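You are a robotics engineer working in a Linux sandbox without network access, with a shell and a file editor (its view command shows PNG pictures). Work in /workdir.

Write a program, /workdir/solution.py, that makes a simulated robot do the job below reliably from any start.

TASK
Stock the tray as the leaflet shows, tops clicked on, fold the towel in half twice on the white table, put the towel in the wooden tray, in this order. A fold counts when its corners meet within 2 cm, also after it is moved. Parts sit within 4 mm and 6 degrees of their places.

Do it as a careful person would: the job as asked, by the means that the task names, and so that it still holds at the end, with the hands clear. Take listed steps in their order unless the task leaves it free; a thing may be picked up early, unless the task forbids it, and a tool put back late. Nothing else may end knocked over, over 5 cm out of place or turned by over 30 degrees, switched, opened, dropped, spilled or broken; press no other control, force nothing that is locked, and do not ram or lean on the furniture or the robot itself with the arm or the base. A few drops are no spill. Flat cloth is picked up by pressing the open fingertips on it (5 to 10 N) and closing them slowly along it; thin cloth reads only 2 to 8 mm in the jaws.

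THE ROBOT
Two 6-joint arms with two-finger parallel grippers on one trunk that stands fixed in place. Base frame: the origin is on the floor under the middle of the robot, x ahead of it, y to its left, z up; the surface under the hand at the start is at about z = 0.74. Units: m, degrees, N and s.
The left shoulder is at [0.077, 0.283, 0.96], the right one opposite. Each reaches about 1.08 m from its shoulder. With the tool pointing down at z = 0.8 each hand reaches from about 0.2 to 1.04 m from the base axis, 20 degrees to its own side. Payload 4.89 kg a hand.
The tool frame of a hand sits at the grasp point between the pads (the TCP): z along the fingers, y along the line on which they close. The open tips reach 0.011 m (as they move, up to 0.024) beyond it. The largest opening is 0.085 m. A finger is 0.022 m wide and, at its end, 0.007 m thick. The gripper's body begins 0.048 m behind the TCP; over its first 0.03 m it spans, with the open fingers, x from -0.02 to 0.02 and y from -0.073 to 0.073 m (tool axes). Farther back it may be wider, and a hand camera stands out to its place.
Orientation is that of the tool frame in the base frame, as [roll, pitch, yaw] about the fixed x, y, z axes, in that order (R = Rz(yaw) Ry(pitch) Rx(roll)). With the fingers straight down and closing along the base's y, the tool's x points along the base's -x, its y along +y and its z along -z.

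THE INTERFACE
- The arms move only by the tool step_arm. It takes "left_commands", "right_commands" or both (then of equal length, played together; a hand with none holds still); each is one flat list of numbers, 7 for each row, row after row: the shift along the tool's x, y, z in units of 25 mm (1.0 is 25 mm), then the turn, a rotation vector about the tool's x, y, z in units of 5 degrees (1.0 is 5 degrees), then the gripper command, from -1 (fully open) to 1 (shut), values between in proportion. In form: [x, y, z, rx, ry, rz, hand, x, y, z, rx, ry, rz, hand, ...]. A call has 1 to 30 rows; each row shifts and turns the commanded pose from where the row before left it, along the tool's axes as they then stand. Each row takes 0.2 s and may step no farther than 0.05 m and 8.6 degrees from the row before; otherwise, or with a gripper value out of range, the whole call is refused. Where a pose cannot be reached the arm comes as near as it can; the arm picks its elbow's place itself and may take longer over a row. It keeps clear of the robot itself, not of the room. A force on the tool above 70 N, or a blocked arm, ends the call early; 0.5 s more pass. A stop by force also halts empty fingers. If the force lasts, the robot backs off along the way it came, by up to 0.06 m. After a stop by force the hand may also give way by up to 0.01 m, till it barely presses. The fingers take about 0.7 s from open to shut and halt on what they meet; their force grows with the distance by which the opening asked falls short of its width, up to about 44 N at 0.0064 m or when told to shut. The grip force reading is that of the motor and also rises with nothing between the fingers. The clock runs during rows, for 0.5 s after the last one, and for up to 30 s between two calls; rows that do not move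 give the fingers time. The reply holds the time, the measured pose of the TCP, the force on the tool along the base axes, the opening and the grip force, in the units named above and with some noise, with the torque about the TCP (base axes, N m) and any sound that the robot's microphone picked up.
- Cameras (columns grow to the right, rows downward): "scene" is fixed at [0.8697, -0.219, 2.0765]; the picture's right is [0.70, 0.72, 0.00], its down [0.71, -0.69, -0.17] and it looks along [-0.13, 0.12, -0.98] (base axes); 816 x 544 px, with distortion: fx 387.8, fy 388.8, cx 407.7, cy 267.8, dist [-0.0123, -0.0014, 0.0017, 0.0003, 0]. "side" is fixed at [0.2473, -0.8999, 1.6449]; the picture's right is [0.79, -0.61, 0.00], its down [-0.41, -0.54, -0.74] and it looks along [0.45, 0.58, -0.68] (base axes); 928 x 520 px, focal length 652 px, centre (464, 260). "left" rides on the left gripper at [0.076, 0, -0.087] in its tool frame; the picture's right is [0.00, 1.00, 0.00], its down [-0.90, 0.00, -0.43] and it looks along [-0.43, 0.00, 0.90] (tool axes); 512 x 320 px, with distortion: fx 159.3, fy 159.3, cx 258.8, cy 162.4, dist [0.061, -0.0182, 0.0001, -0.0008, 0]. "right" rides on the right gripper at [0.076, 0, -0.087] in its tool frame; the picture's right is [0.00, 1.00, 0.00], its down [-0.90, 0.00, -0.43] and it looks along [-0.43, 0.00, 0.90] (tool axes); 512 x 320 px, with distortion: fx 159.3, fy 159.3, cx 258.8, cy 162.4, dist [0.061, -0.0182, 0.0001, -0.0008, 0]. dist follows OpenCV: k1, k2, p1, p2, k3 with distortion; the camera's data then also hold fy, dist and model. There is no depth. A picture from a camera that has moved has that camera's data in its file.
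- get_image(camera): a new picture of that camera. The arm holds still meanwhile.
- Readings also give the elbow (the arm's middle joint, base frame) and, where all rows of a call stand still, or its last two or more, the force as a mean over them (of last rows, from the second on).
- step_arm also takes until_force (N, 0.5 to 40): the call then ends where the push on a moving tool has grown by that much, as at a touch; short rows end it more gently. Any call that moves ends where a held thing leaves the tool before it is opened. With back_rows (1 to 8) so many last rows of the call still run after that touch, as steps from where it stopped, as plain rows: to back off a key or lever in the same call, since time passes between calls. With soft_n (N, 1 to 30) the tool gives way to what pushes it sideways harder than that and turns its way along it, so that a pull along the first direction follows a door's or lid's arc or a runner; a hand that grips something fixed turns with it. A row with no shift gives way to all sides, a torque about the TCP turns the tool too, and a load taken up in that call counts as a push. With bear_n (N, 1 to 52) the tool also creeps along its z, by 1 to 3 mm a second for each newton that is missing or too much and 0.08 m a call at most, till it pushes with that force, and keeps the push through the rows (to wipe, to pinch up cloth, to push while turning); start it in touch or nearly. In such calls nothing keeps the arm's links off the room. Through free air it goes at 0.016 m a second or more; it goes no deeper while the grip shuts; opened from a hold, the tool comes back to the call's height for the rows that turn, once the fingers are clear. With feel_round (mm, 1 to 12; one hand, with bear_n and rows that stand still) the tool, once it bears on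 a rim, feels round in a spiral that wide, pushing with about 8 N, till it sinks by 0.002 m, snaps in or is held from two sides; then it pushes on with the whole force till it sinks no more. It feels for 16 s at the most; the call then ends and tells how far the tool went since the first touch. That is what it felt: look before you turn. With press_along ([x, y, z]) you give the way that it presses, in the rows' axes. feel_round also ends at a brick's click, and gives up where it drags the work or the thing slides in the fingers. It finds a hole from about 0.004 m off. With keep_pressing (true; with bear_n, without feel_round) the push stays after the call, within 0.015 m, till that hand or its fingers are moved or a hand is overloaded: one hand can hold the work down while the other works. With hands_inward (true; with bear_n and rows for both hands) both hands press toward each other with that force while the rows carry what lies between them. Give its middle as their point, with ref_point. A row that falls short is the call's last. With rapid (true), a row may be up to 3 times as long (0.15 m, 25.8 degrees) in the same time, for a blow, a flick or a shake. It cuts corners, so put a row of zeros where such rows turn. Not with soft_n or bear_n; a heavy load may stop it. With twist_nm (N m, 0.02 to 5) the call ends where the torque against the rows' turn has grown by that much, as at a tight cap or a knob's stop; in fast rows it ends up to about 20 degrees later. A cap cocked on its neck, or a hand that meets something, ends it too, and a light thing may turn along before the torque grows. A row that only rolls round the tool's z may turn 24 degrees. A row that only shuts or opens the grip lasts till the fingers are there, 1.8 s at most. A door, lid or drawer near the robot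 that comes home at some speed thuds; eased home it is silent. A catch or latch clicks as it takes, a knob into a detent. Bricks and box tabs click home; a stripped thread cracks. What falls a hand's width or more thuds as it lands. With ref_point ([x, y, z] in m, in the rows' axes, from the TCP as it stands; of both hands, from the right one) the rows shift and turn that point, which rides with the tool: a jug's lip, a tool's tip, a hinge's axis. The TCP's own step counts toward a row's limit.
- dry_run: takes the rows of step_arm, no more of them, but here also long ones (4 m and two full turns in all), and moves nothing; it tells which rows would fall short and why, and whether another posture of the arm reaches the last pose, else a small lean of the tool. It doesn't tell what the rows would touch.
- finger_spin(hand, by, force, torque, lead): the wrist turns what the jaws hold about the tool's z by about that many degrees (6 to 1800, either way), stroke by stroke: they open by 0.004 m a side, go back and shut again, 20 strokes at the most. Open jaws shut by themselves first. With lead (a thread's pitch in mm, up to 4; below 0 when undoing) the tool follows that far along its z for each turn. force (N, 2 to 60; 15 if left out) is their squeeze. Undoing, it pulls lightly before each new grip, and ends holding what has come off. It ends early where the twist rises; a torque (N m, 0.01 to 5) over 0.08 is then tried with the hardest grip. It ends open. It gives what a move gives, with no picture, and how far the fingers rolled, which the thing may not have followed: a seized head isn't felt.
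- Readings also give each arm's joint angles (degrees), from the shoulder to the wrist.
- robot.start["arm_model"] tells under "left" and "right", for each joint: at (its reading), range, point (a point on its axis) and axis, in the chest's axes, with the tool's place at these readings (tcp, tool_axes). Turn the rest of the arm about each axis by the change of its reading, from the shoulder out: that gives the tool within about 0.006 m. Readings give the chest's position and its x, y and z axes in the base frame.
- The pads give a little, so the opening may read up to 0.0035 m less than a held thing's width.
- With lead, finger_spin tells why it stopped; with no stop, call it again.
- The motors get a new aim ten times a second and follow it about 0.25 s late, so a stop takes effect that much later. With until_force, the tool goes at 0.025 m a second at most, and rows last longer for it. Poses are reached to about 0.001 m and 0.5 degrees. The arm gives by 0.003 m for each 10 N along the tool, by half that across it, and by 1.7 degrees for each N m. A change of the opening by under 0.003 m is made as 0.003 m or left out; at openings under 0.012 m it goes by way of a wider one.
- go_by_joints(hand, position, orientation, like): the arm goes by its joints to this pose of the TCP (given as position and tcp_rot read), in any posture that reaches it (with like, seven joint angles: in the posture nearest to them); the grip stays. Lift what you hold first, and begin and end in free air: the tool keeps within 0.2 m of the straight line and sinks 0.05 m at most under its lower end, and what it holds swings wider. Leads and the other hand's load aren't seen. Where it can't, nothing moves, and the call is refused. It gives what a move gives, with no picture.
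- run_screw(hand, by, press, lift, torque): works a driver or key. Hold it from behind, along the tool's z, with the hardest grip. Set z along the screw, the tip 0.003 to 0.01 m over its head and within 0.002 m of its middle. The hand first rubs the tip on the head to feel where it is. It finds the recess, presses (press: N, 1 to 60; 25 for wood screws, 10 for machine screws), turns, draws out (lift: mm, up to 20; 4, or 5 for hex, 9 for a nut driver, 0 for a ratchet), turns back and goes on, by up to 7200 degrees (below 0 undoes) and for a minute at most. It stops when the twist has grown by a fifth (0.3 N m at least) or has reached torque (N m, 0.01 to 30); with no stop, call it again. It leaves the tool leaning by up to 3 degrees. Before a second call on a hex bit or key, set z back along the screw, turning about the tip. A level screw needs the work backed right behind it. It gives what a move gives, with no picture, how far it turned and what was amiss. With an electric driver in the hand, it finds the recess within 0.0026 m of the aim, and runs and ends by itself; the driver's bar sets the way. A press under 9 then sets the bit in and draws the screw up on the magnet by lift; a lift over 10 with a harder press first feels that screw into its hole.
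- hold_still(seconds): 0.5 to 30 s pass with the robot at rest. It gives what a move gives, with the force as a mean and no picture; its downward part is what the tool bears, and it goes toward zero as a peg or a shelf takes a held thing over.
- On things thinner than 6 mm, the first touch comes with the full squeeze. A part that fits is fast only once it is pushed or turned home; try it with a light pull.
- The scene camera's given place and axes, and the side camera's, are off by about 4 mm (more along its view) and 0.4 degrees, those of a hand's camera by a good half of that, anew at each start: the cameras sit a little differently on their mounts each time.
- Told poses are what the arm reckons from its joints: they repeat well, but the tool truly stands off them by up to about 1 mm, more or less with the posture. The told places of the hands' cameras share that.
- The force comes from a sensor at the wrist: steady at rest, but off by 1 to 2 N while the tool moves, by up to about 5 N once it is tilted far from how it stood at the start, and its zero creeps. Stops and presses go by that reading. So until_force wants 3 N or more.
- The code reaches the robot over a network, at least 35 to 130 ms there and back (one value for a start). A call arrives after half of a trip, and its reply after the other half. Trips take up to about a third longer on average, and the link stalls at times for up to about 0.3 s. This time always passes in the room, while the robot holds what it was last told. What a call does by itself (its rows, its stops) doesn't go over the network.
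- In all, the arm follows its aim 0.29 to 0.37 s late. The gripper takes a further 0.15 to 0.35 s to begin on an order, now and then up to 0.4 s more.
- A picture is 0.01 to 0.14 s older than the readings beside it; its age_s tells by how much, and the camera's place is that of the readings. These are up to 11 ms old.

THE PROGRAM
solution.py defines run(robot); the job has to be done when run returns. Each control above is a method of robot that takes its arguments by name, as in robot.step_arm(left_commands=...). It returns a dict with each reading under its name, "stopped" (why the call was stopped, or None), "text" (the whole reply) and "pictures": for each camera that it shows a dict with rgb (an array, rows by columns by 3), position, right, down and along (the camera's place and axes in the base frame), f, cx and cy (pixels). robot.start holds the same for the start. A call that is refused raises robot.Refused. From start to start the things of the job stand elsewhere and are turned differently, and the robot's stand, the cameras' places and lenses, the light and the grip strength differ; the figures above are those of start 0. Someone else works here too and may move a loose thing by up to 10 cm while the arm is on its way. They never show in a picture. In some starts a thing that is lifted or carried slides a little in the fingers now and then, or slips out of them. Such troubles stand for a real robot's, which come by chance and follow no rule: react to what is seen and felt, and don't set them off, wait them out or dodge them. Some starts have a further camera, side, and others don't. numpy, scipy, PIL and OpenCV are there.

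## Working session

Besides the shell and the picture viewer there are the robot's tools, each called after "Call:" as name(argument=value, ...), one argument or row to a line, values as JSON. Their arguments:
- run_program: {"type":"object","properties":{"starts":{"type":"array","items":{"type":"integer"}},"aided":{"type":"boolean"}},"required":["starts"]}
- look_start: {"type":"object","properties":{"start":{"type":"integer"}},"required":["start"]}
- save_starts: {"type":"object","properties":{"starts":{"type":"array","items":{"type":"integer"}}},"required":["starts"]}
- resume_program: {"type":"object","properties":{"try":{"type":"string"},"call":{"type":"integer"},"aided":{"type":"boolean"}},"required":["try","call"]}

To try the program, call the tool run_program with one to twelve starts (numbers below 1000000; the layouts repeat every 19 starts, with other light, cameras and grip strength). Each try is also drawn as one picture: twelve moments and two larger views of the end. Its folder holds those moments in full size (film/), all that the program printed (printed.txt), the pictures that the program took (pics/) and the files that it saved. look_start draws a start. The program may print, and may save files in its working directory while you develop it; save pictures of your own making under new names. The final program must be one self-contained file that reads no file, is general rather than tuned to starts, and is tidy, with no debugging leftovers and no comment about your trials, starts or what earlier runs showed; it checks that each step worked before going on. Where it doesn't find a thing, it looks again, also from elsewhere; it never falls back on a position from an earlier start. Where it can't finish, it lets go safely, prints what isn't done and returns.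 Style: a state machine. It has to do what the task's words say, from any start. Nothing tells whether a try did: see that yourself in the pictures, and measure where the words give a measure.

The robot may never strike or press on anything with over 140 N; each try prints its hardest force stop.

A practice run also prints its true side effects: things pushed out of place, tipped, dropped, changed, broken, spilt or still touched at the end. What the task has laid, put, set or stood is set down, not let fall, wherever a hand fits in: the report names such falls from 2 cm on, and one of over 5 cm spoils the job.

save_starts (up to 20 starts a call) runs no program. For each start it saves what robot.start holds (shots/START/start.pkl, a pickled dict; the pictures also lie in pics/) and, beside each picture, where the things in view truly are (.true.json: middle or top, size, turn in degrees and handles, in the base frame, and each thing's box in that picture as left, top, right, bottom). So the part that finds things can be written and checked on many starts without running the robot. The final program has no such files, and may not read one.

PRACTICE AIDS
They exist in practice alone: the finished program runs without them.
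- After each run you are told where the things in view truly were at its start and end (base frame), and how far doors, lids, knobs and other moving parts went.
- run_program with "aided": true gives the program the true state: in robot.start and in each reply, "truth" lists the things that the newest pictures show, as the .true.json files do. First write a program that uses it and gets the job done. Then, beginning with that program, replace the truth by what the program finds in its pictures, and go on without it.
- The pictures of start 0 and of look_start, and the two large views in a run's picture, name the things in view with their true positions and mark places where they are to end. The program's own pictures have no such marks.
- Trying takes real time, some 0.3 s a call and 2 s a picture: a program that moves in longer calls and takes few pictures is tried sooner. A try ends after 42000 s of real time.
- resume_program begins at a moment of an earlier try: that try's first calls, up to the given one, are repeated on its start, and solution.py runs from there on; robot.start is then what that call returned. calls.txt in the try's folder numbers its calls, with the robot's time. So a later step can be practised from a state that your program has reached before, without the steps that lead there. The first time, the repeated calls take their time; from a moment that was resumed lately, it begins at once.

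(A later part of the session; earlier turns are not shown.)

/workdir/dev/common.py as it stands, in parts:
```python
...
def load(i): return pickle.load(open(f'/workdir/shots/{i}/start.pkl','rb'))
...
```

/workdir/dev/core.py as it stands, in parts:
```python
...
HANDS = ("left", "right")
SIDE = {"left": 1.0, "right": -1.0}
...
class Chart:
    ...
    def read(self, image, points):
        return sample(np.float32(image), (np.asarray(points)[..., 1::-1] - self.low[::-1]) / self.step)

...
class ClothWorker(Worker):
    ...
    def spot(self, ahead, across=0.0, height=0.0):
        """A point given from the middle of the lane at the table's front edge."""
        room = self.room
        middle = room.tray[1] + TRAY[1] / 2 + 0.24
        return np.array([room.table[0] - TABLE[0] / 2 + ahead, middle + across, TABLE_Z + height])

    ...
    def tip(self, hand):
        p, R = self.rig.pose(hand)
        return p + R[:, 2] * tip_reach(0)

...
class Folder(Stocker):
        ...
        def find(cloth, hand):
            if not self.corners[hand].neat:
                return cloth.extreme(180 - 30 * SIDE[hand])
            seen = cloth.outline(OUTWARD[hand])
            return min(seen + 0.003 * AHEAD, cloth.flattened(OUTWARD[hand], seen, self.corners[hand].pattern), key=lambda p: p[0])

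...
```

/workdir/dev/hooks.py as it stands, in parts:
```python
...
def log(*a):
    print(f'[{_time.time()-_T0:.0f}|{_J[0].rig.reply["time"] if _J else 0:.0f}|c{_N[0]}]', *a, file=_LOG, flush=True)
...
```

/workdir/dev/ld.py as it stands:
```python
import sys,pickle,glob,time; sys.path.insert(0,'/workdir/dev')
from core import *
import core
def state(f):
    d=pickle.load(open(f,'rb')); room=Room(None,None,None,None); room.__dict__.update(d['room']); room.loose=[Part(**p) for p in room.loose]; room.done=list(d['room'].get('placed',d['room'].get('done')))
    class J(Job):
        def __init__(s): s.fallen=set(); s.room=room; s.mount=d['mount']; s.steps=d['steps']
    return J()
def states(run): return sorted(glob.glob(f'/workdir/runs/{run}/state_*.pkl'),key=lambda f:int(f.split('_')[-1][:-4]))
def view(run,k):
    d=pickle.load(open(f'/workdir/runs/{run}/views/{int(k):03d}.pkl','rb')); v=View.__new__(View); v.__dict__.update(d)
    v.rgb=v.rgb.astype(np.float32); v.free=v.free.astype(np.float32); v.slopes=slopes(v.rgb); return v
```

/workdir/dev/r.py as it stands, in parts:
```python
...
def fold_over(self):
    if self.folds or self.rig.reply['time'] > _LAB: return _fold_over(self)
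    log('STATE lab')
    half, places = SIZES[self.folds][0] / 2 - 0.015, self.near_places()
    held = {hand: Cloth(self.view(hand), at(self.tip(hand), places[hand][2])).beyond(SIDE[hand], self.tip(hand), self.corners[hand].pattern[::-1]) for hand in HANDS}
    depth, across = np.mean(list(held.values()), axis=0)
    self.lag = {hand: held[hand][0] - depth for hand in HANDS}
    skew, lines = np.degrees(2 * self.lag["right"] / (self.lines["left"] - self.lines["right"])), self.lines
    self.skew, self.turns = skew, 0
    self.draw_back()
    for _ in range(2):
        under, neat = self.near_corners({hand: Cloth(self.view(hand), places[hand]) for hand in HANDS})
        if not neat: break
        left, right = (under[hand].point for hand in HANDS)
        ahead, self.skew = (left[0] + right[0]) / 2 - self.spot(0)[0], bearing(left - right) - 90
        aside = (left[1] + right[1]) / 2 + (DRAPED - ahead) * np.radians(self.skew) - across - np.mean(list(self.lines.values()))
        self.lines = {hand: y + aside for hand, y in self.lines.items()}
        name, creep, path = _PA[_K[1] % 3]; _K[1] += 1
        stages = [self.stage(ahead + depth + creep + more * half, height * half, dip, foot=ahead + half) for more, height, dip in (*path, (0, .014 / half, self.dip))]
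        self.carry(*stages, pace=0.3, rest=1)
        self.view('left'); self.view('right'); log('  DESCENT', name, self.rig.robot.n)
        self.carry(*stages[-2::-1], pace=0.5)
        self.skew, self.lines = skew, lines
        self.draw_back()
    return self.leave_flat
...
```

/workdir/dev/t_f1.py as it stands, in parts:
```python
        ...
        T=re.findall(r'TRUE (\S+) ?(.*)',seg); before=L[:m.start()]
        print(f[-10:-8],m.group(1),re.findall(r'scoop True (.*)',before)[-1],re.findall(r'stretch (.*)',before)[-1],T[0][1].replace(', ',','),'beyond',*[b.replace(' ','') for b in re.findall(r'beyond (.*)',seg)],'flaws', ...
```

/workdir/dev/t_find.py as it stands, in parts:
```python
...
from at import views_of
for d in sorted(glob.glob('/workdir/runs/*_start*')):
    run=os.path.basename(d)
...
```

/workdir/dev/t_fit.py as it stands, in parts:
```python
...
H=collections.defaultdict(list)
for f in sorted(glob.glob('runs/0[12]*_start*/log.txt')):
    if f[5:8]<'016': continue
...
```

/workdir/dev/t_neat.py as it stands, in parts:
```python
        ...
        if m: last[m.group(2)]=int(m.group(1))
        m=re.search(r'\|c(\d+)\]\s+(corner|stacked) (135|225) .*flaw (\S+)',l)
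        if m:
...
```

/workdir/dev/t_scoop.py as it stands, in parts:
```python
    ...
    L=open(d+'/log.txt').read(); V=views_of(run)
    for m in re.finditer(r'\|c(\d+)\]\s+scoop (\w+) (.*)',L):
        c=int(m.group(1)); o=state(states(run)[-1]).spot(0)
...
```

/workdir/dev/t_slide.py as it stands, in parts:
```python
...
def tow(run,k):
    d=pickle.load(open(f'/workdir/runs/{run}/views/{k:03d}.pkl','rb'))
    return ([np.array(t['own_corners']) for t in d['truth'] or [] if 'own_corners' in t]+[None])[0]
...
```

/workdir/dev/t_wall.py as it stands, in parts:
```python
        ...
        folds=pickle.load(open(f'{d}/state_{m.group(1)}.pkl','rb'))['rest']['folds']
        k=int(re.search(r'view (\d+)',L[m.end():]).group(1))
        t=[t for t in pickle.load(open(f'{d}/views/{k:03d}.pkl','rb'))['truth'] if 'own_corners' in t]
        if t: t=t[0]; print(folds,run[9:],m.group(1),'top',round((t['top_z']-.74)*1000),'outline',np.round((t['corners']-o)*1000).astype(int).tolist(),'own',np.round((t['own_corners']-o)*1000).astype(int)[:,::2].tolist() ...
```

View /workdir/view/out.png

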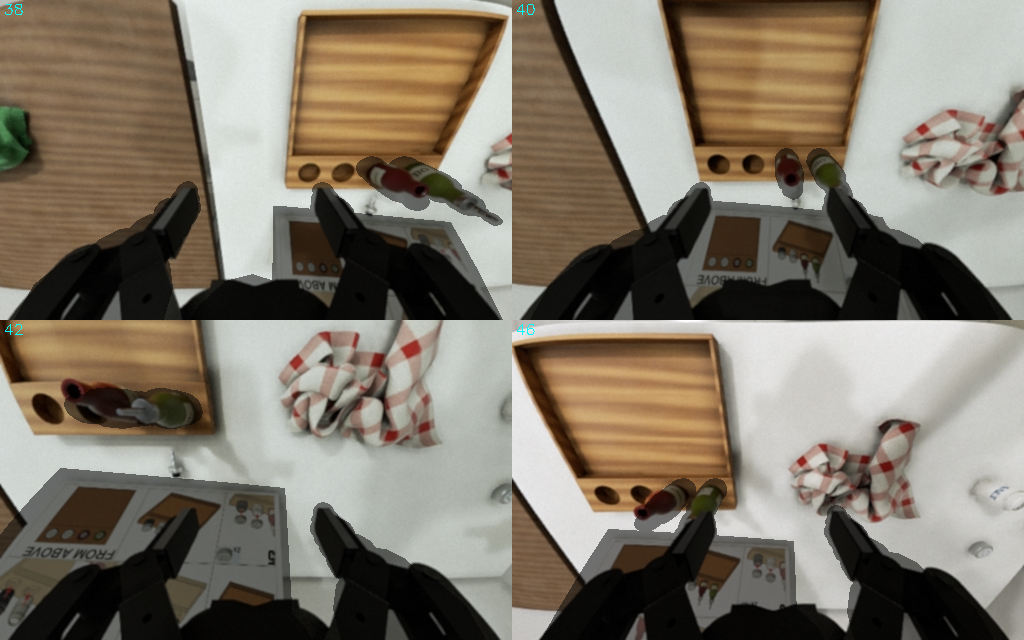

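```bash
cd /workdir && cat > dev/t_lab.py <<'E'
import sys,re,os; sys.path.insert(0,'/workdir/dev')
from ld import *
def tow(run,k):
    d=pickle.load(open(f'/workdir/runs/{run}/views/{k:03d}.pkl','rb'))
    return ([np.array(t['own_corners']) for t in d['truth'] if 'own_corners' in t]+[None])[0],d
rows=[]
for d in sorted(glob.glob('/workdir/runs/*_start*')):
    run=os.path.basename(d)
    if run[:3] not in sys.argv[1:]: continue
    L=open(d+'/log.txt').read(); o=state(states(run)[-1]).spot(0)
    for m in re.finditer(r'\|c(\d+)\]\s+scoop (\w+) (.*)',L):
        c=int(m.group(1)); i=L.rindex('VARIANT',0,m.start()); b=L[i:m.start()]; var,folds=map(int,re.match(r'VARIANT (\d) folds (\d)',b).groups())
        flaws=[float(x) for x in re.findall(r'flaw (\S+)',b)[:2]]; ks=[int(x) for x in re.findall(r'view (\d+)',b)]
        k2=[int(x) for x in re.findall(r'view (\d+)',L[m.end():m.end()+400])]
        A,_=tow(run,ks[-3]); M,vm=tow(run,ks[-1]); B,v=tow(run,k2[0])
        if B is None and len(k2)>1: B,v=tow(run,k2[1])
        if A is None or B is None or M is None: continue
        A,B,M=A-o,B-o,M-o; touched='stopped' in ''.join(b.split('\n')[-9:])
        rest=L[m.end():]; rest=rest[:rest.find('VARIANT')]
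        for h,w,fl in zip(HANDS,eval(m.group(3)),flaws):
            p,R=v['poses'][h]; tip=p+R[:,2]*.025-o; dip=np.degrees(np.arctan2(-R[2,2],R[0,2])); u=np.array([np.cos(np.radians(dip)),0,-np.sin(np.radians(dip))])
            for k in range(4):
                if np.linalg.norm(B[k]-tip)<.05: rows.append(dict(folds=folds,var=var,neat=fl<50,k=k,run=run[9:],c=c,h=h,dip=dip,T=touched,bx=A[k,0]*1000,bz=A[k,2]*1000,by=(A[k,1]-tip[1])*SIDE[h]*1000,mid=(tip-M[k])@u*1000,mx=M[k,0]*1000,mz=M[k,2]*1000,depth=(tip-B[k])@u*1000,y=(B[k,1]-tip[1])*SIDE[h]*1000,w=w,slides=len(ks)//2-2,lost=f'({h} hand): the held' in rest))
pickle.dump(rows,open('/tmp/rows.pkl','wb'))
for f in range(3):
  for neat in (1,0):
    for var in range(5):
      for par in (0,1):
        R=[r for r in rows if (r['folds'],r['neat'],r['var'],r['k']%2)==(f,neat,var,par)]
        if R: print(f,'neat' if neat else 'rough','V',var,'c',par,len(R),' '.join(f"{r['depth']:.0f}{'!'*(r['w']<1.25)}{'L'*r['lost']}" for r in sorted(R,key=lambda r:r['depth'])))
for r in rows:
    if r['depth']<10 or r['w']<1.25: print(*[f'{k}={v:.0f}' if isinstance(v,np.floating) else f'{k}={v}' for k,v in r.items() if k not in('lost','T')],'T'*r['T'])
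E
python dev/t_lab.py 027
```

```text
0 neat V 0 c 0 15 3 4 5 5 5 16 17 18 18 18 19 19 19 19 20
0 neat V 0 c 1 15 -16! -5L -4 5! 5!L 7 7 12 13 14 15! 15 16 18 22
0 neat V 1 c 0 30 -6 5 6 12 17 17 17 17 18 18 18 19 20 22 22 22 22 23 23 23 23 23 23 24 25 25 26 26 26 27
0 neat V 1 c 1 30 -18! -17! -15! -9 -9! -5! -3! -2 1! 2! 3! 6L 11 13 14 16 20 22 22L 22 24 24 25 27 27 28 29 31 32 33
0 neat V 2 c 0 17 11 17 22 24 24 25 25 26 26 26 27 27 28 28 28 29 32
0 neat V 2 c 1 16 -6! -5 -2! 6 7 12 14 19 19 21 22 23 24 26 29 29
0 neat V 3 c 0 15 13 21 22 23 23 23 24 24 25 26 26 26 27 27 29
0 neat V 3 c 1 15 -1 1 2 4 9 12 19 23 23 26 26 28 31 34 41
0 neat V 4 c 0 15 9 16 19 19 19 20 20 21 21 22 23 23 25 26 26
0 neat V 4 c 1 15 -3 9 10 13 17 18 21 22 22 22 24 25 26 27 28
0 rough V 1 c 0 2 18 24
0 rough V 1 c 1 2 -22 -10
0 rough V 2 c 1 1 -3
1 neat V 1 c 0 6 8 18 20 22 24 24
1 neat V 1 c 1 6 0 2 15 18 20 21
2 neat V 1 c 0 10 16 17 21 22 23 24 25 25 26 26
2 neat V 1 c 1 10 8 16 18 19 20 21 21 23 24 25
2 rough V 1 c 0 2 7 9
2 rough V 1 c 1 2 1 13
folds=0 var=0 neat=True k=2 run=39 c=388 h=left dip=50 bx=-13 bz=2 by=24 mid=8 mx=8 mz=32 depth=3 y=11 w=1.6 slides=1 
folds=0 var=0 neat=True k=0 run=39 c=644 h=right dip=50 bx=-16 bz=-3 by=20 mid=14 mx=-0 mz=33 depth=5 y=4 w=1.6 slides=1 
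folds=0 var=4 neat=True k=2 run=42 c=392 h=right dip=50 bx=-16 bz=-5 by=23 mid=15 mx=3 mz=34 depth=9 y=11 w=2.0 slides=1 
folds=0 var=3 neat=True k=3 run=42 c=599 h=left dip=50 bx=-25 bz=-5 by=17 mid=20 mx=-1 mz=35 depth=4 y=-5 w=2.0 slides=1 
folds=0 var=4 neat=True k=1 run=42 c=650 h=right dip=50 bx=-20 bz=1 by=16 mid=15 mx=2 mz=35 depth=9 y=2 w=2.0 slides=1 
folds=0 var=0 neat=True k=3 run=42 c=699 h=left dip=50 bx=-17 bz=4 by=14 mid=12 mx=8 mz=37 depth=7 y=0 w=2.0 slides=1 
folds=0 var=0 neat=True k=2 run=42 c=699 h=right dip=50 bx=-16 bz=-9 by=22 mid=16 mx=5 mz=40 depth=5 y=2 w=1.5 slides=1 
folds=0 var=1 neat=True k=1 run=42 c=749 h=right dip=50 bx=-16 bz=6 by=14 mid=11 mx=5 mz=30 depth=-2 y=3 w=2.0 slides=1 
folds=0 var=2 neat=True k=3 run=42 c=800 h=left dip=50 bx=-19 bz=1 by=13 mid=15 mx=5 mz=31 depth=6 y=-5 w=2.0 slides=1 
folds=0 var=0 neat=True k=1 run=43 c=461 h=right dip=50 bx=-14 bz=3 by=22 mid=14 mx=3 mz=34 depth=5 y=-9 w=0.8 slides=1 
folds=0 var=1 neat=True k=1 run=43 c=526 h=right dip=50 bx=-14 bz=5 by=23 mid=11 mx=12 mz=35 depth=6 y=-8 w=1.6 slides=1 
folds=0 var=1 neat=True k=0 run=44 c=806 h=left dip=50 bx=-12 bz=-15 by=22 mid=3 mx=4 mz=19 depth=-6 y=19 w=2.1 slides=2 
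folds=0 var=0 neat=True k=1 run=46 c=639 h=left dip=50 bx=-18 bz=-9 by=11 mid=18 mx=1 mz=39 depth=15 y=-12 w=1.2 slides=1 
folds=0 var=3 neat=True k=1 run=50 c=531 h=right dip=50 bx=-25 bz=-5 by=19 mid=23 mx=-3 mz=36 depth=-1 y=-2 w=1.9 slides=1 
folds=0 var=0 neat=True k=1 run=50 c=628 h=right dip=50 bx=-10 bz=12 by=14 mid=-0 mx=16 mz=28 depth=-5 y=-5 w=1.9 slides=1 
folds=0 var=1 neat=True k=1 run=50 c=720 h=right dip=50 bx=-14 bz=10 by=15 mid=-5 mx=24 mz=25 depth=-9 y=-12 w=0.0 slides=2 
folds=0 var=2 neat=True k=1 run=50 c=742 h=right dip=50 bx=-13 bz=11 by=13 mid=-7 mx=24 mz=18 depth=-6 y=-19 w=0.0 slides=1 
folds=0 var=1 neat=True k=1 run=50 c=764 h=right dip=50 bx=-5 bz=20 by=2 mid=-15 mx=22 mz=10 depth=-3 y=-17 w=0.0 slides=1 
folds=0 var=0 neat=True k=2 run=53 c=396 h=left dip=50 bx=-11 bz=1 by=20 mid=7 mx=9 mz=32 depth=4 y=5 w=1.5 slides=1 
folds=0 var=1 neat=True k=1 run=53 c=446 h=left dip=50 bx=-12 bz=-13 by=18 mid=4 mx=4 mz=19 depth=-15 y=18 w=0.0 slides=1 
folds=0 var=2 neat=False k=1 run=53 c=475 h=left dip=50 bx=2 bz=-37 by=14 mid=-9 mx=10 mz=3 depth=-3 y=14 w=2.4 slides=2 
folds=0 var=0 neat=True k=1 run=53 c=687 h=left dip=50 bx=-11 bz=-14 by=21 mid=-17 mx=-10 mz=-15 depth=-16 y=20 w=0.0 slides=3 
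folds=0 var=1 neat=False k=1 run=53 c=723 h=left dip=50 bx=0 bz=-42 by=16 mid=-10 mx=-1 mz=-1 depth=-22 y=7 w=2.4 slides=3 
folds=0 var=2 neat=True k=3 run=53 c=762 h=right dip=50 bx=-13 bz=-13 by=20 mid=11 mx=6 mz=28 depth=-5 y=12 w=2.0 slides=2 
folds=0 var=1 neat=True k=3 run=53 c=869 h=right dip=50 bx=-6 bz=-17 by=21 mid=-19 mx=-6 mz=-17 depth=-18 y=19 w=0.0 slides=2 
folds=0 var=1 neat=True k=3 run=53 c=898 h=right dip=50 bx=-6 bz=-25 by=11 mid=-7 mx=9 mz=10 depth=-17 y=-3 w=0.0 slides=2 
folds=0 var=1 neat=False k=3 run=53 c=920 h=right dip=50 bx=5 bz=5 by=19 mid=-5 mx=7 mz=11 depth=-10 y=20 w=2.4 slides=1 
folds=0 var=1 neat=True k=3 run=53 c=1045 h=left dip=50 bx=-24 bz=2 by=22 mid=4 mx=21 mz=35 depth=1 y=-14 w=0.0 slides=1 
folds=0 var=1 neat=True k=2 run=53 c=1045 h=right dip=50 bx=-16 bz=-1 by=23 mid=10 mx=9 mz=33 depth=5 y=12 w=2.0 slides=1 
folds=0 var=1 neat=True k=3 run=53 c=1067 h=left dip=50 bx=-17 bz=17 by=18 mid=-5 mx=27 mz=29 depth=3 y=-10 w=0.0 slides=1 
folds=0 var=1 neat=True k=3 run=53 c=1089 h=left dip=50 bx=-17 bz=17 by=18 mid=-5 mx=28 mz=28 depth=2 y=-9 w=0.0 slides=1 
folds=0 var=1 neat=True k=2 run=53 c=1089 h=right dip=50 bx=-17 bz=-7 by=18 mid=12 mx=9 mz=35 depth=6 y=6 w=1.5 slides=1 
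folds=0 var=2 neat=True k=1 run=54 c=434 h=right dip=50 bx=-21 bz=-1 by=22 mid=21 mx=-4 mz=31 depth=7 y=-2 w=2.0 slides=1 
folds=0 var=4 neat=True k=1 run=54 c=535 h=right dip=50 bx=-19 bz=7 by=16 mid=17 mx=3 mz=36 depth=10 y=4 w=2.0 slides=1 
folds=0 var=0 neat=True k=3 run=54 c=587 h=left dip=50 bx=-16 bz=-1 by=20 mid=14 mx=7 mz=38 depth=7 y=-3 w=1.5 slides=1 
folds=0 var=3 neat=True k=1 run=54 c=749 h=right dip=50 bx=-25 bz=-2 by=19 mid=19 mx=1 mz=36 depth=2 y=-4 w=2.0 slides=1 
folds=0 var=1 neat=True k=1 run=54 c=852 h=right dip=50 bx=-14 bz=10 by=14 mid=1 mx=16 mz=26 depth=-9 y=2 w=2.0 slides=1 
folds=1 var=1 neat=True k=1 run=54 c=898 h=left dip=58 bx=-14 bz=14 by=2 mid=12 mx=14 mz=34 depth=2 y=-6 w=3.6 slides=1 
folds=2 var=1 neat=True k=1 run=54 c=939 h=left dip=58 bx=-6 bz=17 by=5 mid=7 mx=17 mz=33 depth=8 y=-1 w=4.3 slides=1 
folds=0 var=3 neat=True k=1 run=55 c=623 h=right dip=50 bx=-25 bz=-8 by=23 mid=24 mx=-9 mz=35 depth=1 y=-17 w=1.4 slides=1 
folds=0 var=0 neat=True k=1 run=55 c=727 h=right dip=50 bx=-10 bz=14 by=16 mid=-1 mx=22 mz=32 depth=5 y=16 w=0.0 slides=1 
folds=0 var=1 neat=True k=1 run=55 c=751 h=right dip=50 bx=-17 bz=13 by=17 mid=10 mx=9 mz=33 depth=-5 y=-14 w=0.0 slides=1 
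folds=0 var=2 neat=True k=1 run=55 c=775 h=right dip=50 bx=-15 bz=14 by=16 mid=13 mx=11 mz=33 depth=-2 y=-17 w=0.0 slides=1 
folds=0 var=3 neat=True k=3 run=56 c=416 h=right dip=50 bx=-22 bz=-14 by=20 mid=27 mx=-4 mz=42 depth=9 y=-5 w=1.9 slides=3 
folds=0 var=0 neat=True k=2 run=56 c=513 h=left dip=50 bx=-13 bz=-1 by=21 mid=10 mx=9 mz=35 depth=5 y=8 w=1.7 slides=1 
folds=0 var=0 neat=True k=3 run=56 c=513 h=right dip=50 bx=-17 bz=-1 by=18 mid=11 mx=9 mz=37 depth=-4 y=-4 w=1.7 slides=1 
folds=0 var=4 neat=True k=3 run=56 c=777 h=right dip=50 bx=-19 bz=4 by=13 mid=9 mx=14 mz=36 depth=-3 y=-7 w=1.7 slides=1 
folds=1 var=1 neat=True k=0 run=56 c=878 h=left dip=50 bx=-21 bz=5 by=20 mid=20 mx=5 mz=42 depth=8 y=9 w=3.1 slides=1 
folds=1 var=1 neat=True k=3 run=56 c=878 h=left dip=50 bx=-15 bz=2 by=13 mid=12 mx=5 mz=31 depth=0 y=-1 w=3.1 slides=1 
folds=2 var=1 neat=False k=0 run=56 c=931 h=left dip=50 bx=-1 bz=7 by=40 mid=5 mx=7 mz=26 depth=7 y=39 w=4.3 slides=3 
folds=2 var=1 neat=False k=2 run=56 c=931 h=left dip=50 bx=-6 bz=3 by=40 mid=7 mx=-0 mz=22 depth=9 y=39 w=4.3 slides=3 
folds=2 var=1 neat=False k=3 run=56 c=931 h=left dip=50 bx=2 bz=8 by=22 mid=-0 mx=11 mz=22 depth=1 y=20 w=4.3 slides=3 
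```

```bash
cd /workdir && cat > dev/t_desc.py <<'E'
import sys,re,os; sys.path.insert(0,'/workdir/dev')
from ld import *
rows=[]
for d in sorted(glob.glob('/workdir/runs/*_start*')):
    run=os.path.basename(d)
    if run[:3] not in sys.argv[1:]: continue
    L=open(d+'/log.txt').read(); o=state(states(run)[-1]).spot(0)
    for m in re.finditer(r'c(\d+)\]\s+DESCENT (\w+) (\d+)',L):
        k=int(m.group(3)); v=pickle.load(open(f'{d}/views/{k:03d}.pkl','rb'))
        t=[t for t in v['truth'] if 'own_corners' in t]
        if not t: continue
        t=t[0]; C=(np.array(t['own_corners'])-o)*1000; O=(np.array(t['corners'])-o)*1000; b=L[L.rindex('STATE lab',0,m.start()):m.start()]
        est=[eval(x)[0] for x in re.findall(r'beyond (.*)',b)]; s=f"{m.group(2)} {run[9:]}:{m.group(1):4s} n{b.count('DESCENT')} top {(t['top_z']-.74)*1000:2.0f}"; worst=999
        for h,e in zip(HANDS,est):
            p,R=v['poses'][h]; tip=(p+R[:,2]*.025-o)*1000; ks=np.argsort(np.linalg.norm(C-tip,axis=1))[:2]; up,lo=sorted(ks,key=lambda k:-C[k,2])
            far=[q for q in O if q[0]>150 and q[1]*SIDE[h]>0]; ln=np.linalg.norm((far[0]-C[lo])[:2]) if far else 0; worst=min(worst,ln)
            dip=np.arctan2(-R[2,2],R[0,2]); dep=(tip-C[up])@[np.cos(dip),0,-np.sin(dip)]
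            s+=f" | c{up} d {dep:3.0f} est {e:2d} len {ln:3.0f} z {far[0][2] if far else 0:2.0f} slack {tip[0]-C[lo,0]-dep:3.0f}"
        rows.append((m.group(2),worst,s,run,k))
for r in sorted(rows): print(r[2])
pickle.dump(sorted(rows),open('/tmp/desc.pkl','wb'))
E
python dev/t_desc.py 027
```

```text
P0 43:691  n1 top 43 | c3 d  35 est  1 len 200 z  9 slack -32 | c2 d  23 est 31 len 185 z  1 slack  11
P0 56:637  n1 top 41 | c2 d  29 est 35 len 186 z  1 slack  11 | c3 d  19 est  2 len 197 z 12 slack -14
P0 55:692  n0 top 34 | c3 d  21 est 41 len 202 z  1 slack  24 | c2 d  25 est 32 len 191 z  1 slack  -4
P0 44:775  n1 top 32 | c3 d  20 est 39 len 192 z  2 slack  17 | c2 d  20 est 32 len 200 z  1 slack  16
P0 56:580  n0 top 36 | c1 d  28 est 30 len 212 z 17 slack   6 | c0 d  19 est 27 len 193 z  1 slack   0
P0 42:667  n0 top 29 | c0 d  19 est 31 len 195 z  1 slack   6 | c1 d   9 est 30 len 203 z  1 slack  35
P0 53:539  n1 top 38 | c2 d  27 est 33 len 196 z  1 slack   7 | c3 d  28 est 32 len 201 z  1 slack   2
P0 54:509  n1 top 38 | c3 d  25 est 34 len 203 z  1 slack  11 | c2 d  31 est 30 len 196 z  1 slack  -4
P0 56:433  n0 top 32 | c2 d  23 est 31 len 196 z  1 slack   6 | c3 d   9 est 33 len 200 z  1 slack  23
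P0 54:825  n1 top 35 | c3 d  28 est 34 len 219 z  1 slack   6 | c2 d  24 est 32 len 196 z 17 slack  -5
P0 56:489  n1 top 35 | c1 d  26 est 31 len 203 z  1 slack  14 | c0 d  20 est 32 len 198 z  1 slack   9
P0 54:671  n1 top 33 | c0 d  24 est 34 len 199 z  1 slack   8 | c1 d  10 est 32 len 204 z  1 slack  25
P0 39:562  n1 top 40 | c1 d  33 est 23 len 199 z  1 slack -12 | c0 d  21 est 33 len 202 z  1 slack  10
P0 39:817  n0 top 33 | c2 d  23 est 30 len 199 z  1 slack   9 | c3 d  24 est 34 len 204 z  1 slack  16
P0 44:718  n0 top 34 | c0 d  22 est 31 len 199 z  1 slack   9 | c1 d  26 est 30 len 203 z 19 slack   6
P0 54:604  n0 top 29 | c3 d   7 est 16 len 202 z  1 slack  13 | c2 d  20 est 15 len 200 z  1 slack  -6
P0 46:504  n1 top 38 | c2 d  24 est 33 len 200 z  1 slack   8 | c3 d  31 est 32 len 204 z  1 slack   5
P0 42:574  n1 top 33 | c0 d  23 est 32 len 200 z  1 slack   6 | c1 d  11 est 30 len 205 z  1 slack  34
P0 55:444  n1 top 33 | c0 d  18 est 33 len 200 z  1 slack  10 | c1 d  24 est 32 len 200 z  1 slack   8
P0 55:539  n0 top 35 | c0 d  23 est 32 len 201 z  1 slack   8 | c1 d  27 est 30 len 204 z  1 slack   6
P0 54:766  n0 top 36 | c0 d  28 est 34 len 201 z  1 slack   6 | c1 d   2 est 31 len 201 z  1 slack  30
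P0 42:517  n0 top 39 | c3 d  32 est 34 len 204 z  1 slack   4 | c2 d  25 est 30 len 201 z  1 slack   8
P0 46:606  n0 top 35 | c2 d  21 est 33 len 202 z  1 slack   8 | c3 d  26 est 36 len 204 z  1 slack  13
P0 55:597  n1 top 36 | c3 d  27 est 35 len 202 z  1 slack  11 | c2 d  29 est 32 len 203 z  1 slack   8
P0 42:724  n1 top 29 | c3 d   6 est 33 len 219 z  1 slack  26 | c2 d   6 est 15 len 202 z 15 slack  -1
P0 46:815  n1 top 35 | c2 d  21 est 31 len 202 z  1 slack  14 | c3 d  27 est 37 len 205 z  1 slack  14
P0 39:413  n1 top 24 | c2 d   4 est 15 len 202 z 19 slack  11 | c3 d  12 est 14 len 220 z  1 slack   3
P0 43:635  n0 top 35 | c0 d  27 est 32 len 202 z  1 slack   6 | c1 d  23 est 28 len 222 z  1 slack   4
P0 42:817  n0 top 33 | c3 d   6 est 35 len 219 z  1 slack  24 | c2 d  26 est 31 len 203 z 17 slack  -3
P0 46:758  n0 top 39 | c1 d  20 est 36 len 203 z  1 slack  18 | c0 d  32 est 32 len 205 z  1 slack   3
P0 44:619  n1 top 34 | c0 d  27 est 33 len 204 z 19 slack  11 | c1 d  21 est 28 len 208 z 16 slack   3
P0 46:446  n0 top 33 | c1 d  21 est 33 len 220 z  1 slack   8 | c0 d  25 est 31 len 204 z  1 slack  20
P0 39:505  n0 top 34 | c2 d  26 est 33 len 204 z 19 slack   7 | c3 d  23 est 40 len 222 z  1 slack  19
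P0 50:604  n1 top 35 | c3 d  27 est 35 len 220 z  1 slack   9 | c2 d  27 est 31 len 205 z 12 slack  -7
P0 53:413  n0 top 29 | c2 d   4 est 17 len 206 z 20 slack  28 | c3 d  15 est 23 len 220 z  1 slack   6
P0 39:719  n1 top 32 | c2 d  24 est 38 len 208 z  1 slack   8 | c3 d  23 est 36 len 218 z  1 slack  14
P0 50:548  n0 top 32 | c0 d  23 est 33 len 209 z 19 slack  27 | c1 d  -1 est 29 len 220 z  6 slack  32
P0 54:451  n0 top 36 | c0 d  28 est 35 len 209 z 18 slack  10 | c1 d   7 est 31 len 220 z  1 slack  25
P0 44:561  n0 top 30 | c3 d  21 est 38 len 211 z  1 slack   6 | c2 d  11 est 21 len 222 z  1 slack  16
P0 43:436  n1 top 32 | c3 d  18 est 16 len 221 z  1 slack   2 | c2 d  22 est 32 len 212 z  1 slack   0
P0 42:417  n1 top 33 | c3 d  13 est 32 len 221 z  1 slack  20 | c2 d  10 est 18 len 213 z  1 slack   3
P0 44:470  n1 top 32 | c3 d  19 est 37 len 215 z  1 slack  14 | c2 d  23 est 38 len 217 z  8 slack  34
P0 46:664  n1 top 29 | c1 d  16 est 14 len 221 z  2 slack  -2 | c0 d  19 est 13 len 217 z 15 slack  -4
P0 44:414  n0 top 35 | c0 d  26 est 32 len 219 z  1 slack   5 | c1 d  27 est 31 len 218 z  3 slack   5
P0 50:449  n1 top 31 | c0 d  18 est 17 len 222 z  1 slack   3 | c1 d  14 est 35 len 218 z  1 slack  18
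P0 39:661  n0 top 30 | c1 d  21 est 37 len 220 z  1 slack  11 | c0 d   6 est 15 len 223 z  1 slack  11
P0 53:829  n0 top 35 | c1 d  13 est 20 len 222 z  1 slack   9 | c0 d  27 est 32 len 220 z  1 slack   2
P1 43:642  n1 top 35 | c0 d  26 est 32 len 162 z 19 slack  -1 | c1 d  25 est 28 len 197 z  1 slack -19
P1 46:554  n0 top 48 | c1 d  41 est  4 len 179 z  1 slack -48 | c0 d  12 est 44 len 186 z  1 slack  25
P1 44:726  n1 top 35 | c0 d  21 est 31 len 184 z  1 slack  12 | c1 d  26 est 30 len 204 z  1 slack  -1
P1 55:700  n1 top 34 | c3 d  21 est 41 len 202 z  1 slack  15 | c2 d  25 est 32 len 191 z  1 slack  -9
P1 56:587  n1 top 36 | c1 d  28 est 30 len 200 z  1 slack  -9 | c0 d  20 est 27 len 193 z  1 slack -10
P1 43:740  n0 top 31 | c0 d  22 est 31 len 193 z  1 slack   4 | c1 d  22 est 29 len 203 z  1 slack   0
P1 42:674  n1 top 33 | c0 d  19 est 31 len 194 z  1 slack  -1 | c1 d   9 est 30 len 203 z  1 slack  15
P1 50:555  n1 top 32 | c0 d  24 est 33 len 194 z  1 slack  -5 | c1 d  -2 est 29 len 209 z 18 slack  23
P1 42:459  n0 top 28 | c0 d  15 est 28 len 196 z  1 slack  -7 | c1 d  18 est 17 len 211 z 17 slack  -6
P1 42:825  n1 top 35 | c3 d   6 est 35 len 207 z 18 slack  18 | c2 d  26 est 31 len 196 z  1 slack  -4
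P1 53:421  n1 top 30 | c2 d   5 est 17 len 197 z  1 slack  -4 | c3 d  15 est 23 len 212 z 13 slack  -3
P1 42:616  n0 top 33 | c3 d   3 est 33 len 200 z 19 slack  20 | c2 d  24 est 30 len 197 z  1 slack  -5
P1 39:611  n0 top 30 | c2 d  21 est 31 len 198 z 19 slack  -1 | c3 d  22 est 38 len 214 z  1 slack   4
P1 55:546  n1 top 34 | c0 d  24 est 32 len 202 z  1 slack   4 | c1 d  26 est 30 len 199 z  1 slack  -7
P1 46:765  n1 top 40 | c1 d  20 est 36 len 199 z  1 slack   3 | c0 d  33 est 32 len 205 z  1 slack  -7
P1 39:824  n1 top 32 | c2 d  23 est 30 len 200 z 12 slack   1 | c3 d  25 est 34 len 204 z  1 slack  10
P1 54:612  n1 top 30 | c3 d   7 est 16 len 203 z  1 slack   5 | c2 d  21 est 15 len 200 z  1 slack -16
P1 44:661  n0 top 35 | c3 d  20 est 34 len 205 z 19 slack   7 | c2 d  27 est 32 len 200 z  1 slack -10
P1 54:714  n0 top 37 | c3 d  22 est 42 len 202 z  1 slack  13 | c2 d  29 est 32 len 200 z  1 slack  -6
P1 55:640  n0 top 32 | c0 d  23 est 33 len 205 z  1 slack   4 | c1 d   2 est 32 len 201 z  1 slack  22
P1 46:613  n1 top 34 | c2 d  21 est 33 len 201 z  1 slack   9 | c3 d  26 est 36 len 204 z  1 slack   5
P1 56:440  n1 top 32 | c2 d  22 est 31 len 201 z  1 slack   1 | c3 d  10 est 33 len 203 z  1 slack  21
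P1 42:524  n1 top 40 | c3 d  33 est 34 len 203 z  1 slack  -6 | c2 d  24 est 30 len 201 z  1 slack  -0
P1 44:421  n1 top 35 | c0 d  26 est 32 len 202 z  1 slack  -1 | c1 d  27 est 31 len 204 z  2 slack  -1
P1 56:794  n0 top 28 | c2 d  18 est 22 len 203 z  1 slack   1 | c3 d  -2 est 36 len 202 z  1 slack  30
P1 46:708  n0 top 34 | c2 d  21 est 31 len 203 z  1 slack  -1 | c3 d  26 est 38 len 219 z  8 slack   7
P1 44:823  n0 top 34 | c0 d  -6 est 32 len 206 z  1 slack  42 | c1 d  26 est 32 len 203 z  1 slack  -2
P1 54:773  n1 top 37 | c0 d  30 est 34 len 203 z  1 slack  -2 | c1 d   2 est 31 len 203 z  1 slack  23
P1 46:453  n1 top 34 | c1 d  22 est 33 len 205 z 18 slack  -4 | c0 d  26 est 31 len 204 z  1 slack  13
P1 44:511  n0 top 26 | c0 d  16 est 29 len 204 z  1 slack  17 | c1 d  15 est 16 len 204 z 20 slack  -7
P1 54:458  n1 top 35 | c0 d  27 est 35 len 204 z  1 slack   2 | c1 d   7 est 31 len 205 z  1 slack  19
P1 53:779  n0 top 25 | c2 d  12 est 19 len 205 z  2 slack   9 | c3 d  -5 est 32 len 205 z 19 slack  26
P1 43:543  n0 top 31 | c0 d  23 est 32 len 205 z  1 slack   4 | c1 d   4 est 11 len 216 z 12 slack  -2
P1 39:512  n1 top 34 | c2 d  26 est 33 len 209 z 18 slack  -1 | c3 d  23 est 40 len 217 z  1 slack   5
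P1 54:552  n0 top 32 | c0 d  22 est 32 len 210 z 17 slack   1 | c1 d  10 est 32 len 218 z  2 slack  15
P1 55:487  n0 top 28 | c3 d  14 est 16 len 213 z 13 slack  -4 | c2 d  18 est 15 len 216 z  1 slack  -7
P1 42:766  n0 top 29 | c0 d  20 est 32 len 214 z  1 slack  -4 | c1 d  -3 est 25 len 213 z  1 slack  23
P1 39:767  n0 top 37 | c1 d  30 est 31 len 214 z 10 slack  -6 | c0 d  18 est 30 len 216 z 14 slack   6
P1 39:669  n1 top 30 | c1 d  22 est 37 len 216 z  1 slack   3 | c0 d   5 est 15 len 222 z  1 slack   5
P1 39:455  n0 top 37 | c1 d  30 est 31 len 217 z  1 slack  -3 | c0 d  18 est 29 len 217 z 16 slack   5
P1 44:569  n1 top 30 | c3 d  22 est 38 len 217 z  1 slack   4 | c2 d  13 est 21 len 223 z  1 slack   5
P1 53:837  n1 top 35 | c1 d  13 est 20 len 222 z  1 slack   1 | c0 d  27 est 32 len 218 z  1 slack  -5
P1 56:530  n0 top 22 | c2 d   6 est 20 len 219 z  1 slack   7 | c3 d  -3 est 37 len 220 z  1 slack  32
P1 50:498  n0 top 34 | c3 d  15 est 19 len 219 z  3 slack   0 | c2 d  26 est 33 len 219 z  1 slack  -1
P1 50:645  n0 top 26 | c0 d  15 est 28 len 221 z  1 slack   8 | c1 d  -8 est 24 len 220 z  1 slack  25
P2 46:562  n1 top 48 | c1 d  42 est  4 len 177 z  1 slack -47 | c0 d  13 est 44 len 186 z  1 slack  28
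P2 43:683  n0 top 43 | c3 d  35 est  1 len 181 z  1 slack -40 | c2 d  23 est 31 len 183 z  1 slack   4
P2 56:629  n0 top 42 | c2 d  29 est 35 len 182 z 10 slack   7 | c3 d  19 est  2 len 183 z  1 slack -20
P2 54:817  n0 top 35 | c3 d  28 est 34 len 204 z  1 slack   6 | c2 d  26 est 32 len 184 z  1 slack -16
P2 39:554  n0 top 38 | c1 d  31 est 23 len 202 z  4 slack -11 | c0 d  22 est 33 len 186 z  1 slack   9
P2 55:648  n1 top 32 | c0 d  22 est 33 len 186 z  1 slack  23 | c1 d   2 est 32 len 202 z  1 slack  25
P2 50:596  n0 top 35 | c3 d  27 est 35 len 220 z  1 slack   5 | c2 d  27 est 31 len 192 z 18 slack -17
P2 43:747  n1 top 32 | c0 d  23 est 31 len 193 z  1 slack   5 | c1 d  22 est 29 len 204 z  1 slack   3
P2 53:531  n0 top 37 | c2 d  26 est 33 len 194 z 14 slack   1 | c3 d  28 est 32 len 205 z  1 slack   4
P2 44:768  n0 top 30 | c3 d  18 est 39 len 196 z  1 slack   9 | c2 d  20 est 32 len 197 z  1 slack   7
P2 56:481  n0 top 34 | c1 d  26 est 31 len 204 z  1 slack   8 | c0 d  20 est 32 len 196 z 11 slack   6
P2 54:501  n0 top 37 | c3 d  24 est 34 len 202 z  1 slack   7 | c2 d  29 est 30 len 196 z  1 slack  -6
P2 42:624  n1 top 34 | c3 d   3 est 33 len 204 z  1 slack  29 | c2 d  26 est 30 len 197 z  1 slack  -7
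P2 42:716  n0 top 30 | c3 d   6 est 33 len 213 z 14 slack  21 | c2 d   5 est 15 len 197 z 19 slack  -3
P2 42:467  n1 top 28 | c0 d  15 est 28 len 198 z  1 slack   7 | c1 d  17 est 17 len 204 z  1 slack  -2
P2 54:722  n1 top 38 | c3 d  22 est 42 len 203 z  1 slack  18 | c2 d  31 est 32 len 198 z  1 slack  -4
P2 42:566  n0 top 33 | c0 d  24 est 32 len 199 z  1 slack   0 | c1 d  11 est 30 len 206 z  1 slack  26
P2 42:774  n1 top 31 | c0 d  21 est 32 len 199 z  1 slack   5 | c1 d  -3 est 25 len 200 z  1 slack  20
P2 44:669  n1 top 35 | c3 d  20 est 34 len 203 z  1 slack  15 | c2 d  27 est 32 len 200 z  1 slack   5
P2 54:663  n0 top 34 | c0 d  26 est 34 len 200 z  1 slack   7 | c1 d  11 est 32 len 203 z  1 slack  20
P2 56:802  n1 top 28 | c2 d  18 est 22 len 203 z  1 slack   4 | c3 d  -3 est 36 len 201 z  1 slack  34
P2 54:560  n1 top 32 | c0 d  23 est 32 len 201 z  1 slack   7 | c1 d   9 est 32 len 205 z  1 slack  21
P2 39:619  n1 top 31 | c2 d  21 est 31 len 203 z  1 slack   9 | c3 d  22 est 38 len 201 z 19 slack  22
P2 39:405  n0 top 23 | c2 d   4 est 15 len 201 z  1 slack   5 | c3 d  12 est 14 len 206 z 18 slack  -2
P2 56:538  n1 top 34 | c2 d   7 est 20 len 205 z  1 slack  12 | c3 d  -3 est 37 len 202 z  1 slack  42
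P2 55:436  n0 top 32 | c0 d  17 est 33 len 202 z  1 slack  12 | c1 d  24 est 32 len 202 z  1 slack   4
P2 46:497  n0 top 38 | c2 d  23 est 33 len 202 z  1 slack   9 | c3 d  31 est 32 len 205 z  1 slack   2
P2 44:519  n1 top 32 | c0 d  16 est 29 len 203 z  1 slack   9 | c1 d  15 est 16 len 202 z  1 slack  -3
P2 46:808  n0 top 35 | c2 d  21 est 31 len 202 z  1 slack  12 | c3 d  27 est 37 len 206 z  1 slack  10
P2 55:589  n0 top 36 | c3 d  27 est 35 len 203 z  1 slack   6 | c2 d  29 est 32 len 203 z  1 slack   4
P2 44:611  n0 top 36 | c0 d  28 est 33 len 203 z  1 slack   2 | c1 d  21 est 28 len 203 z  1 slack   4
P2 46:715  n1 top 34 | c2 d  23 est 31 len 203 z  1 slack   8 | c3 d  26 est 38 len 204 z  1 slack  19
P2 53:787  n1 top 27 | c2 d  13 est 19 len 204 z  1 slack   4 | c3 d  -5 est 32 len 206 z  1 slack  44
P2 44:831  n1 top 35 | c0 d  -6 est 32 len 204 z  1 slack  37 | c1 d  27 est 32 len 204 z  1 slack   5
P2 46:656  n0 top 31 | c1 d  14 est 14 len 204 z  1 slack  -2 | c0 d  18 est 13 len 206 z  1 slack  -6
P2 39:775  n1 top 38 | c1 d  31 est 31 len 205 z  1 slack  -1 | c0 d  19 est 30 len 204 z  1 slack  11
P2 39:463  n1 top 37 | c1 d  29 est 31 len 205 z  1 slack   4 | c0 d  19 est 29 len 205 z  1 slack  10
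P2 55:495  n1 top 28 | c3 d  14 est 16 len 209 z 16 slack  -3 | c2 d  17 est 15 len 216 z  1 slack  -4
P2 42:409  n0 top 32 | c3 d  12 est 32 len 220 z  1 slack  16 | c2 d   9 est 18 len 214 z  1 slack   3
P2 43:428  n0 top 30 | c3 d  18 est 16 len 217 z  1 slack  -2 | c2 d  21 est 32 len 214 z  1 slack   2
P2 39:711  n0 top 32 | c2 d  23 est 38 len 216 z  1 slack   8 | c3 d  23 est 36 len 216 z  1 slack   5
P2 44:462  n0 top 31 | c3 d  18 est 37 len 216 z  1 slack   6 | c2 d  22 est 38 len 217 z  1 slack   6
P2 50:441  n0 top 31 | c0 d  18 est 17 len 217 z  1 slack  -1 | c1 d  14 est 35 len 218 z  1 slack  16
P2 50:506  n1 top 35 | c3 d  15 est 19 len 220 z  3 slack   6 | c2 d  26 est 33 len 218 z  1 slack   2
```

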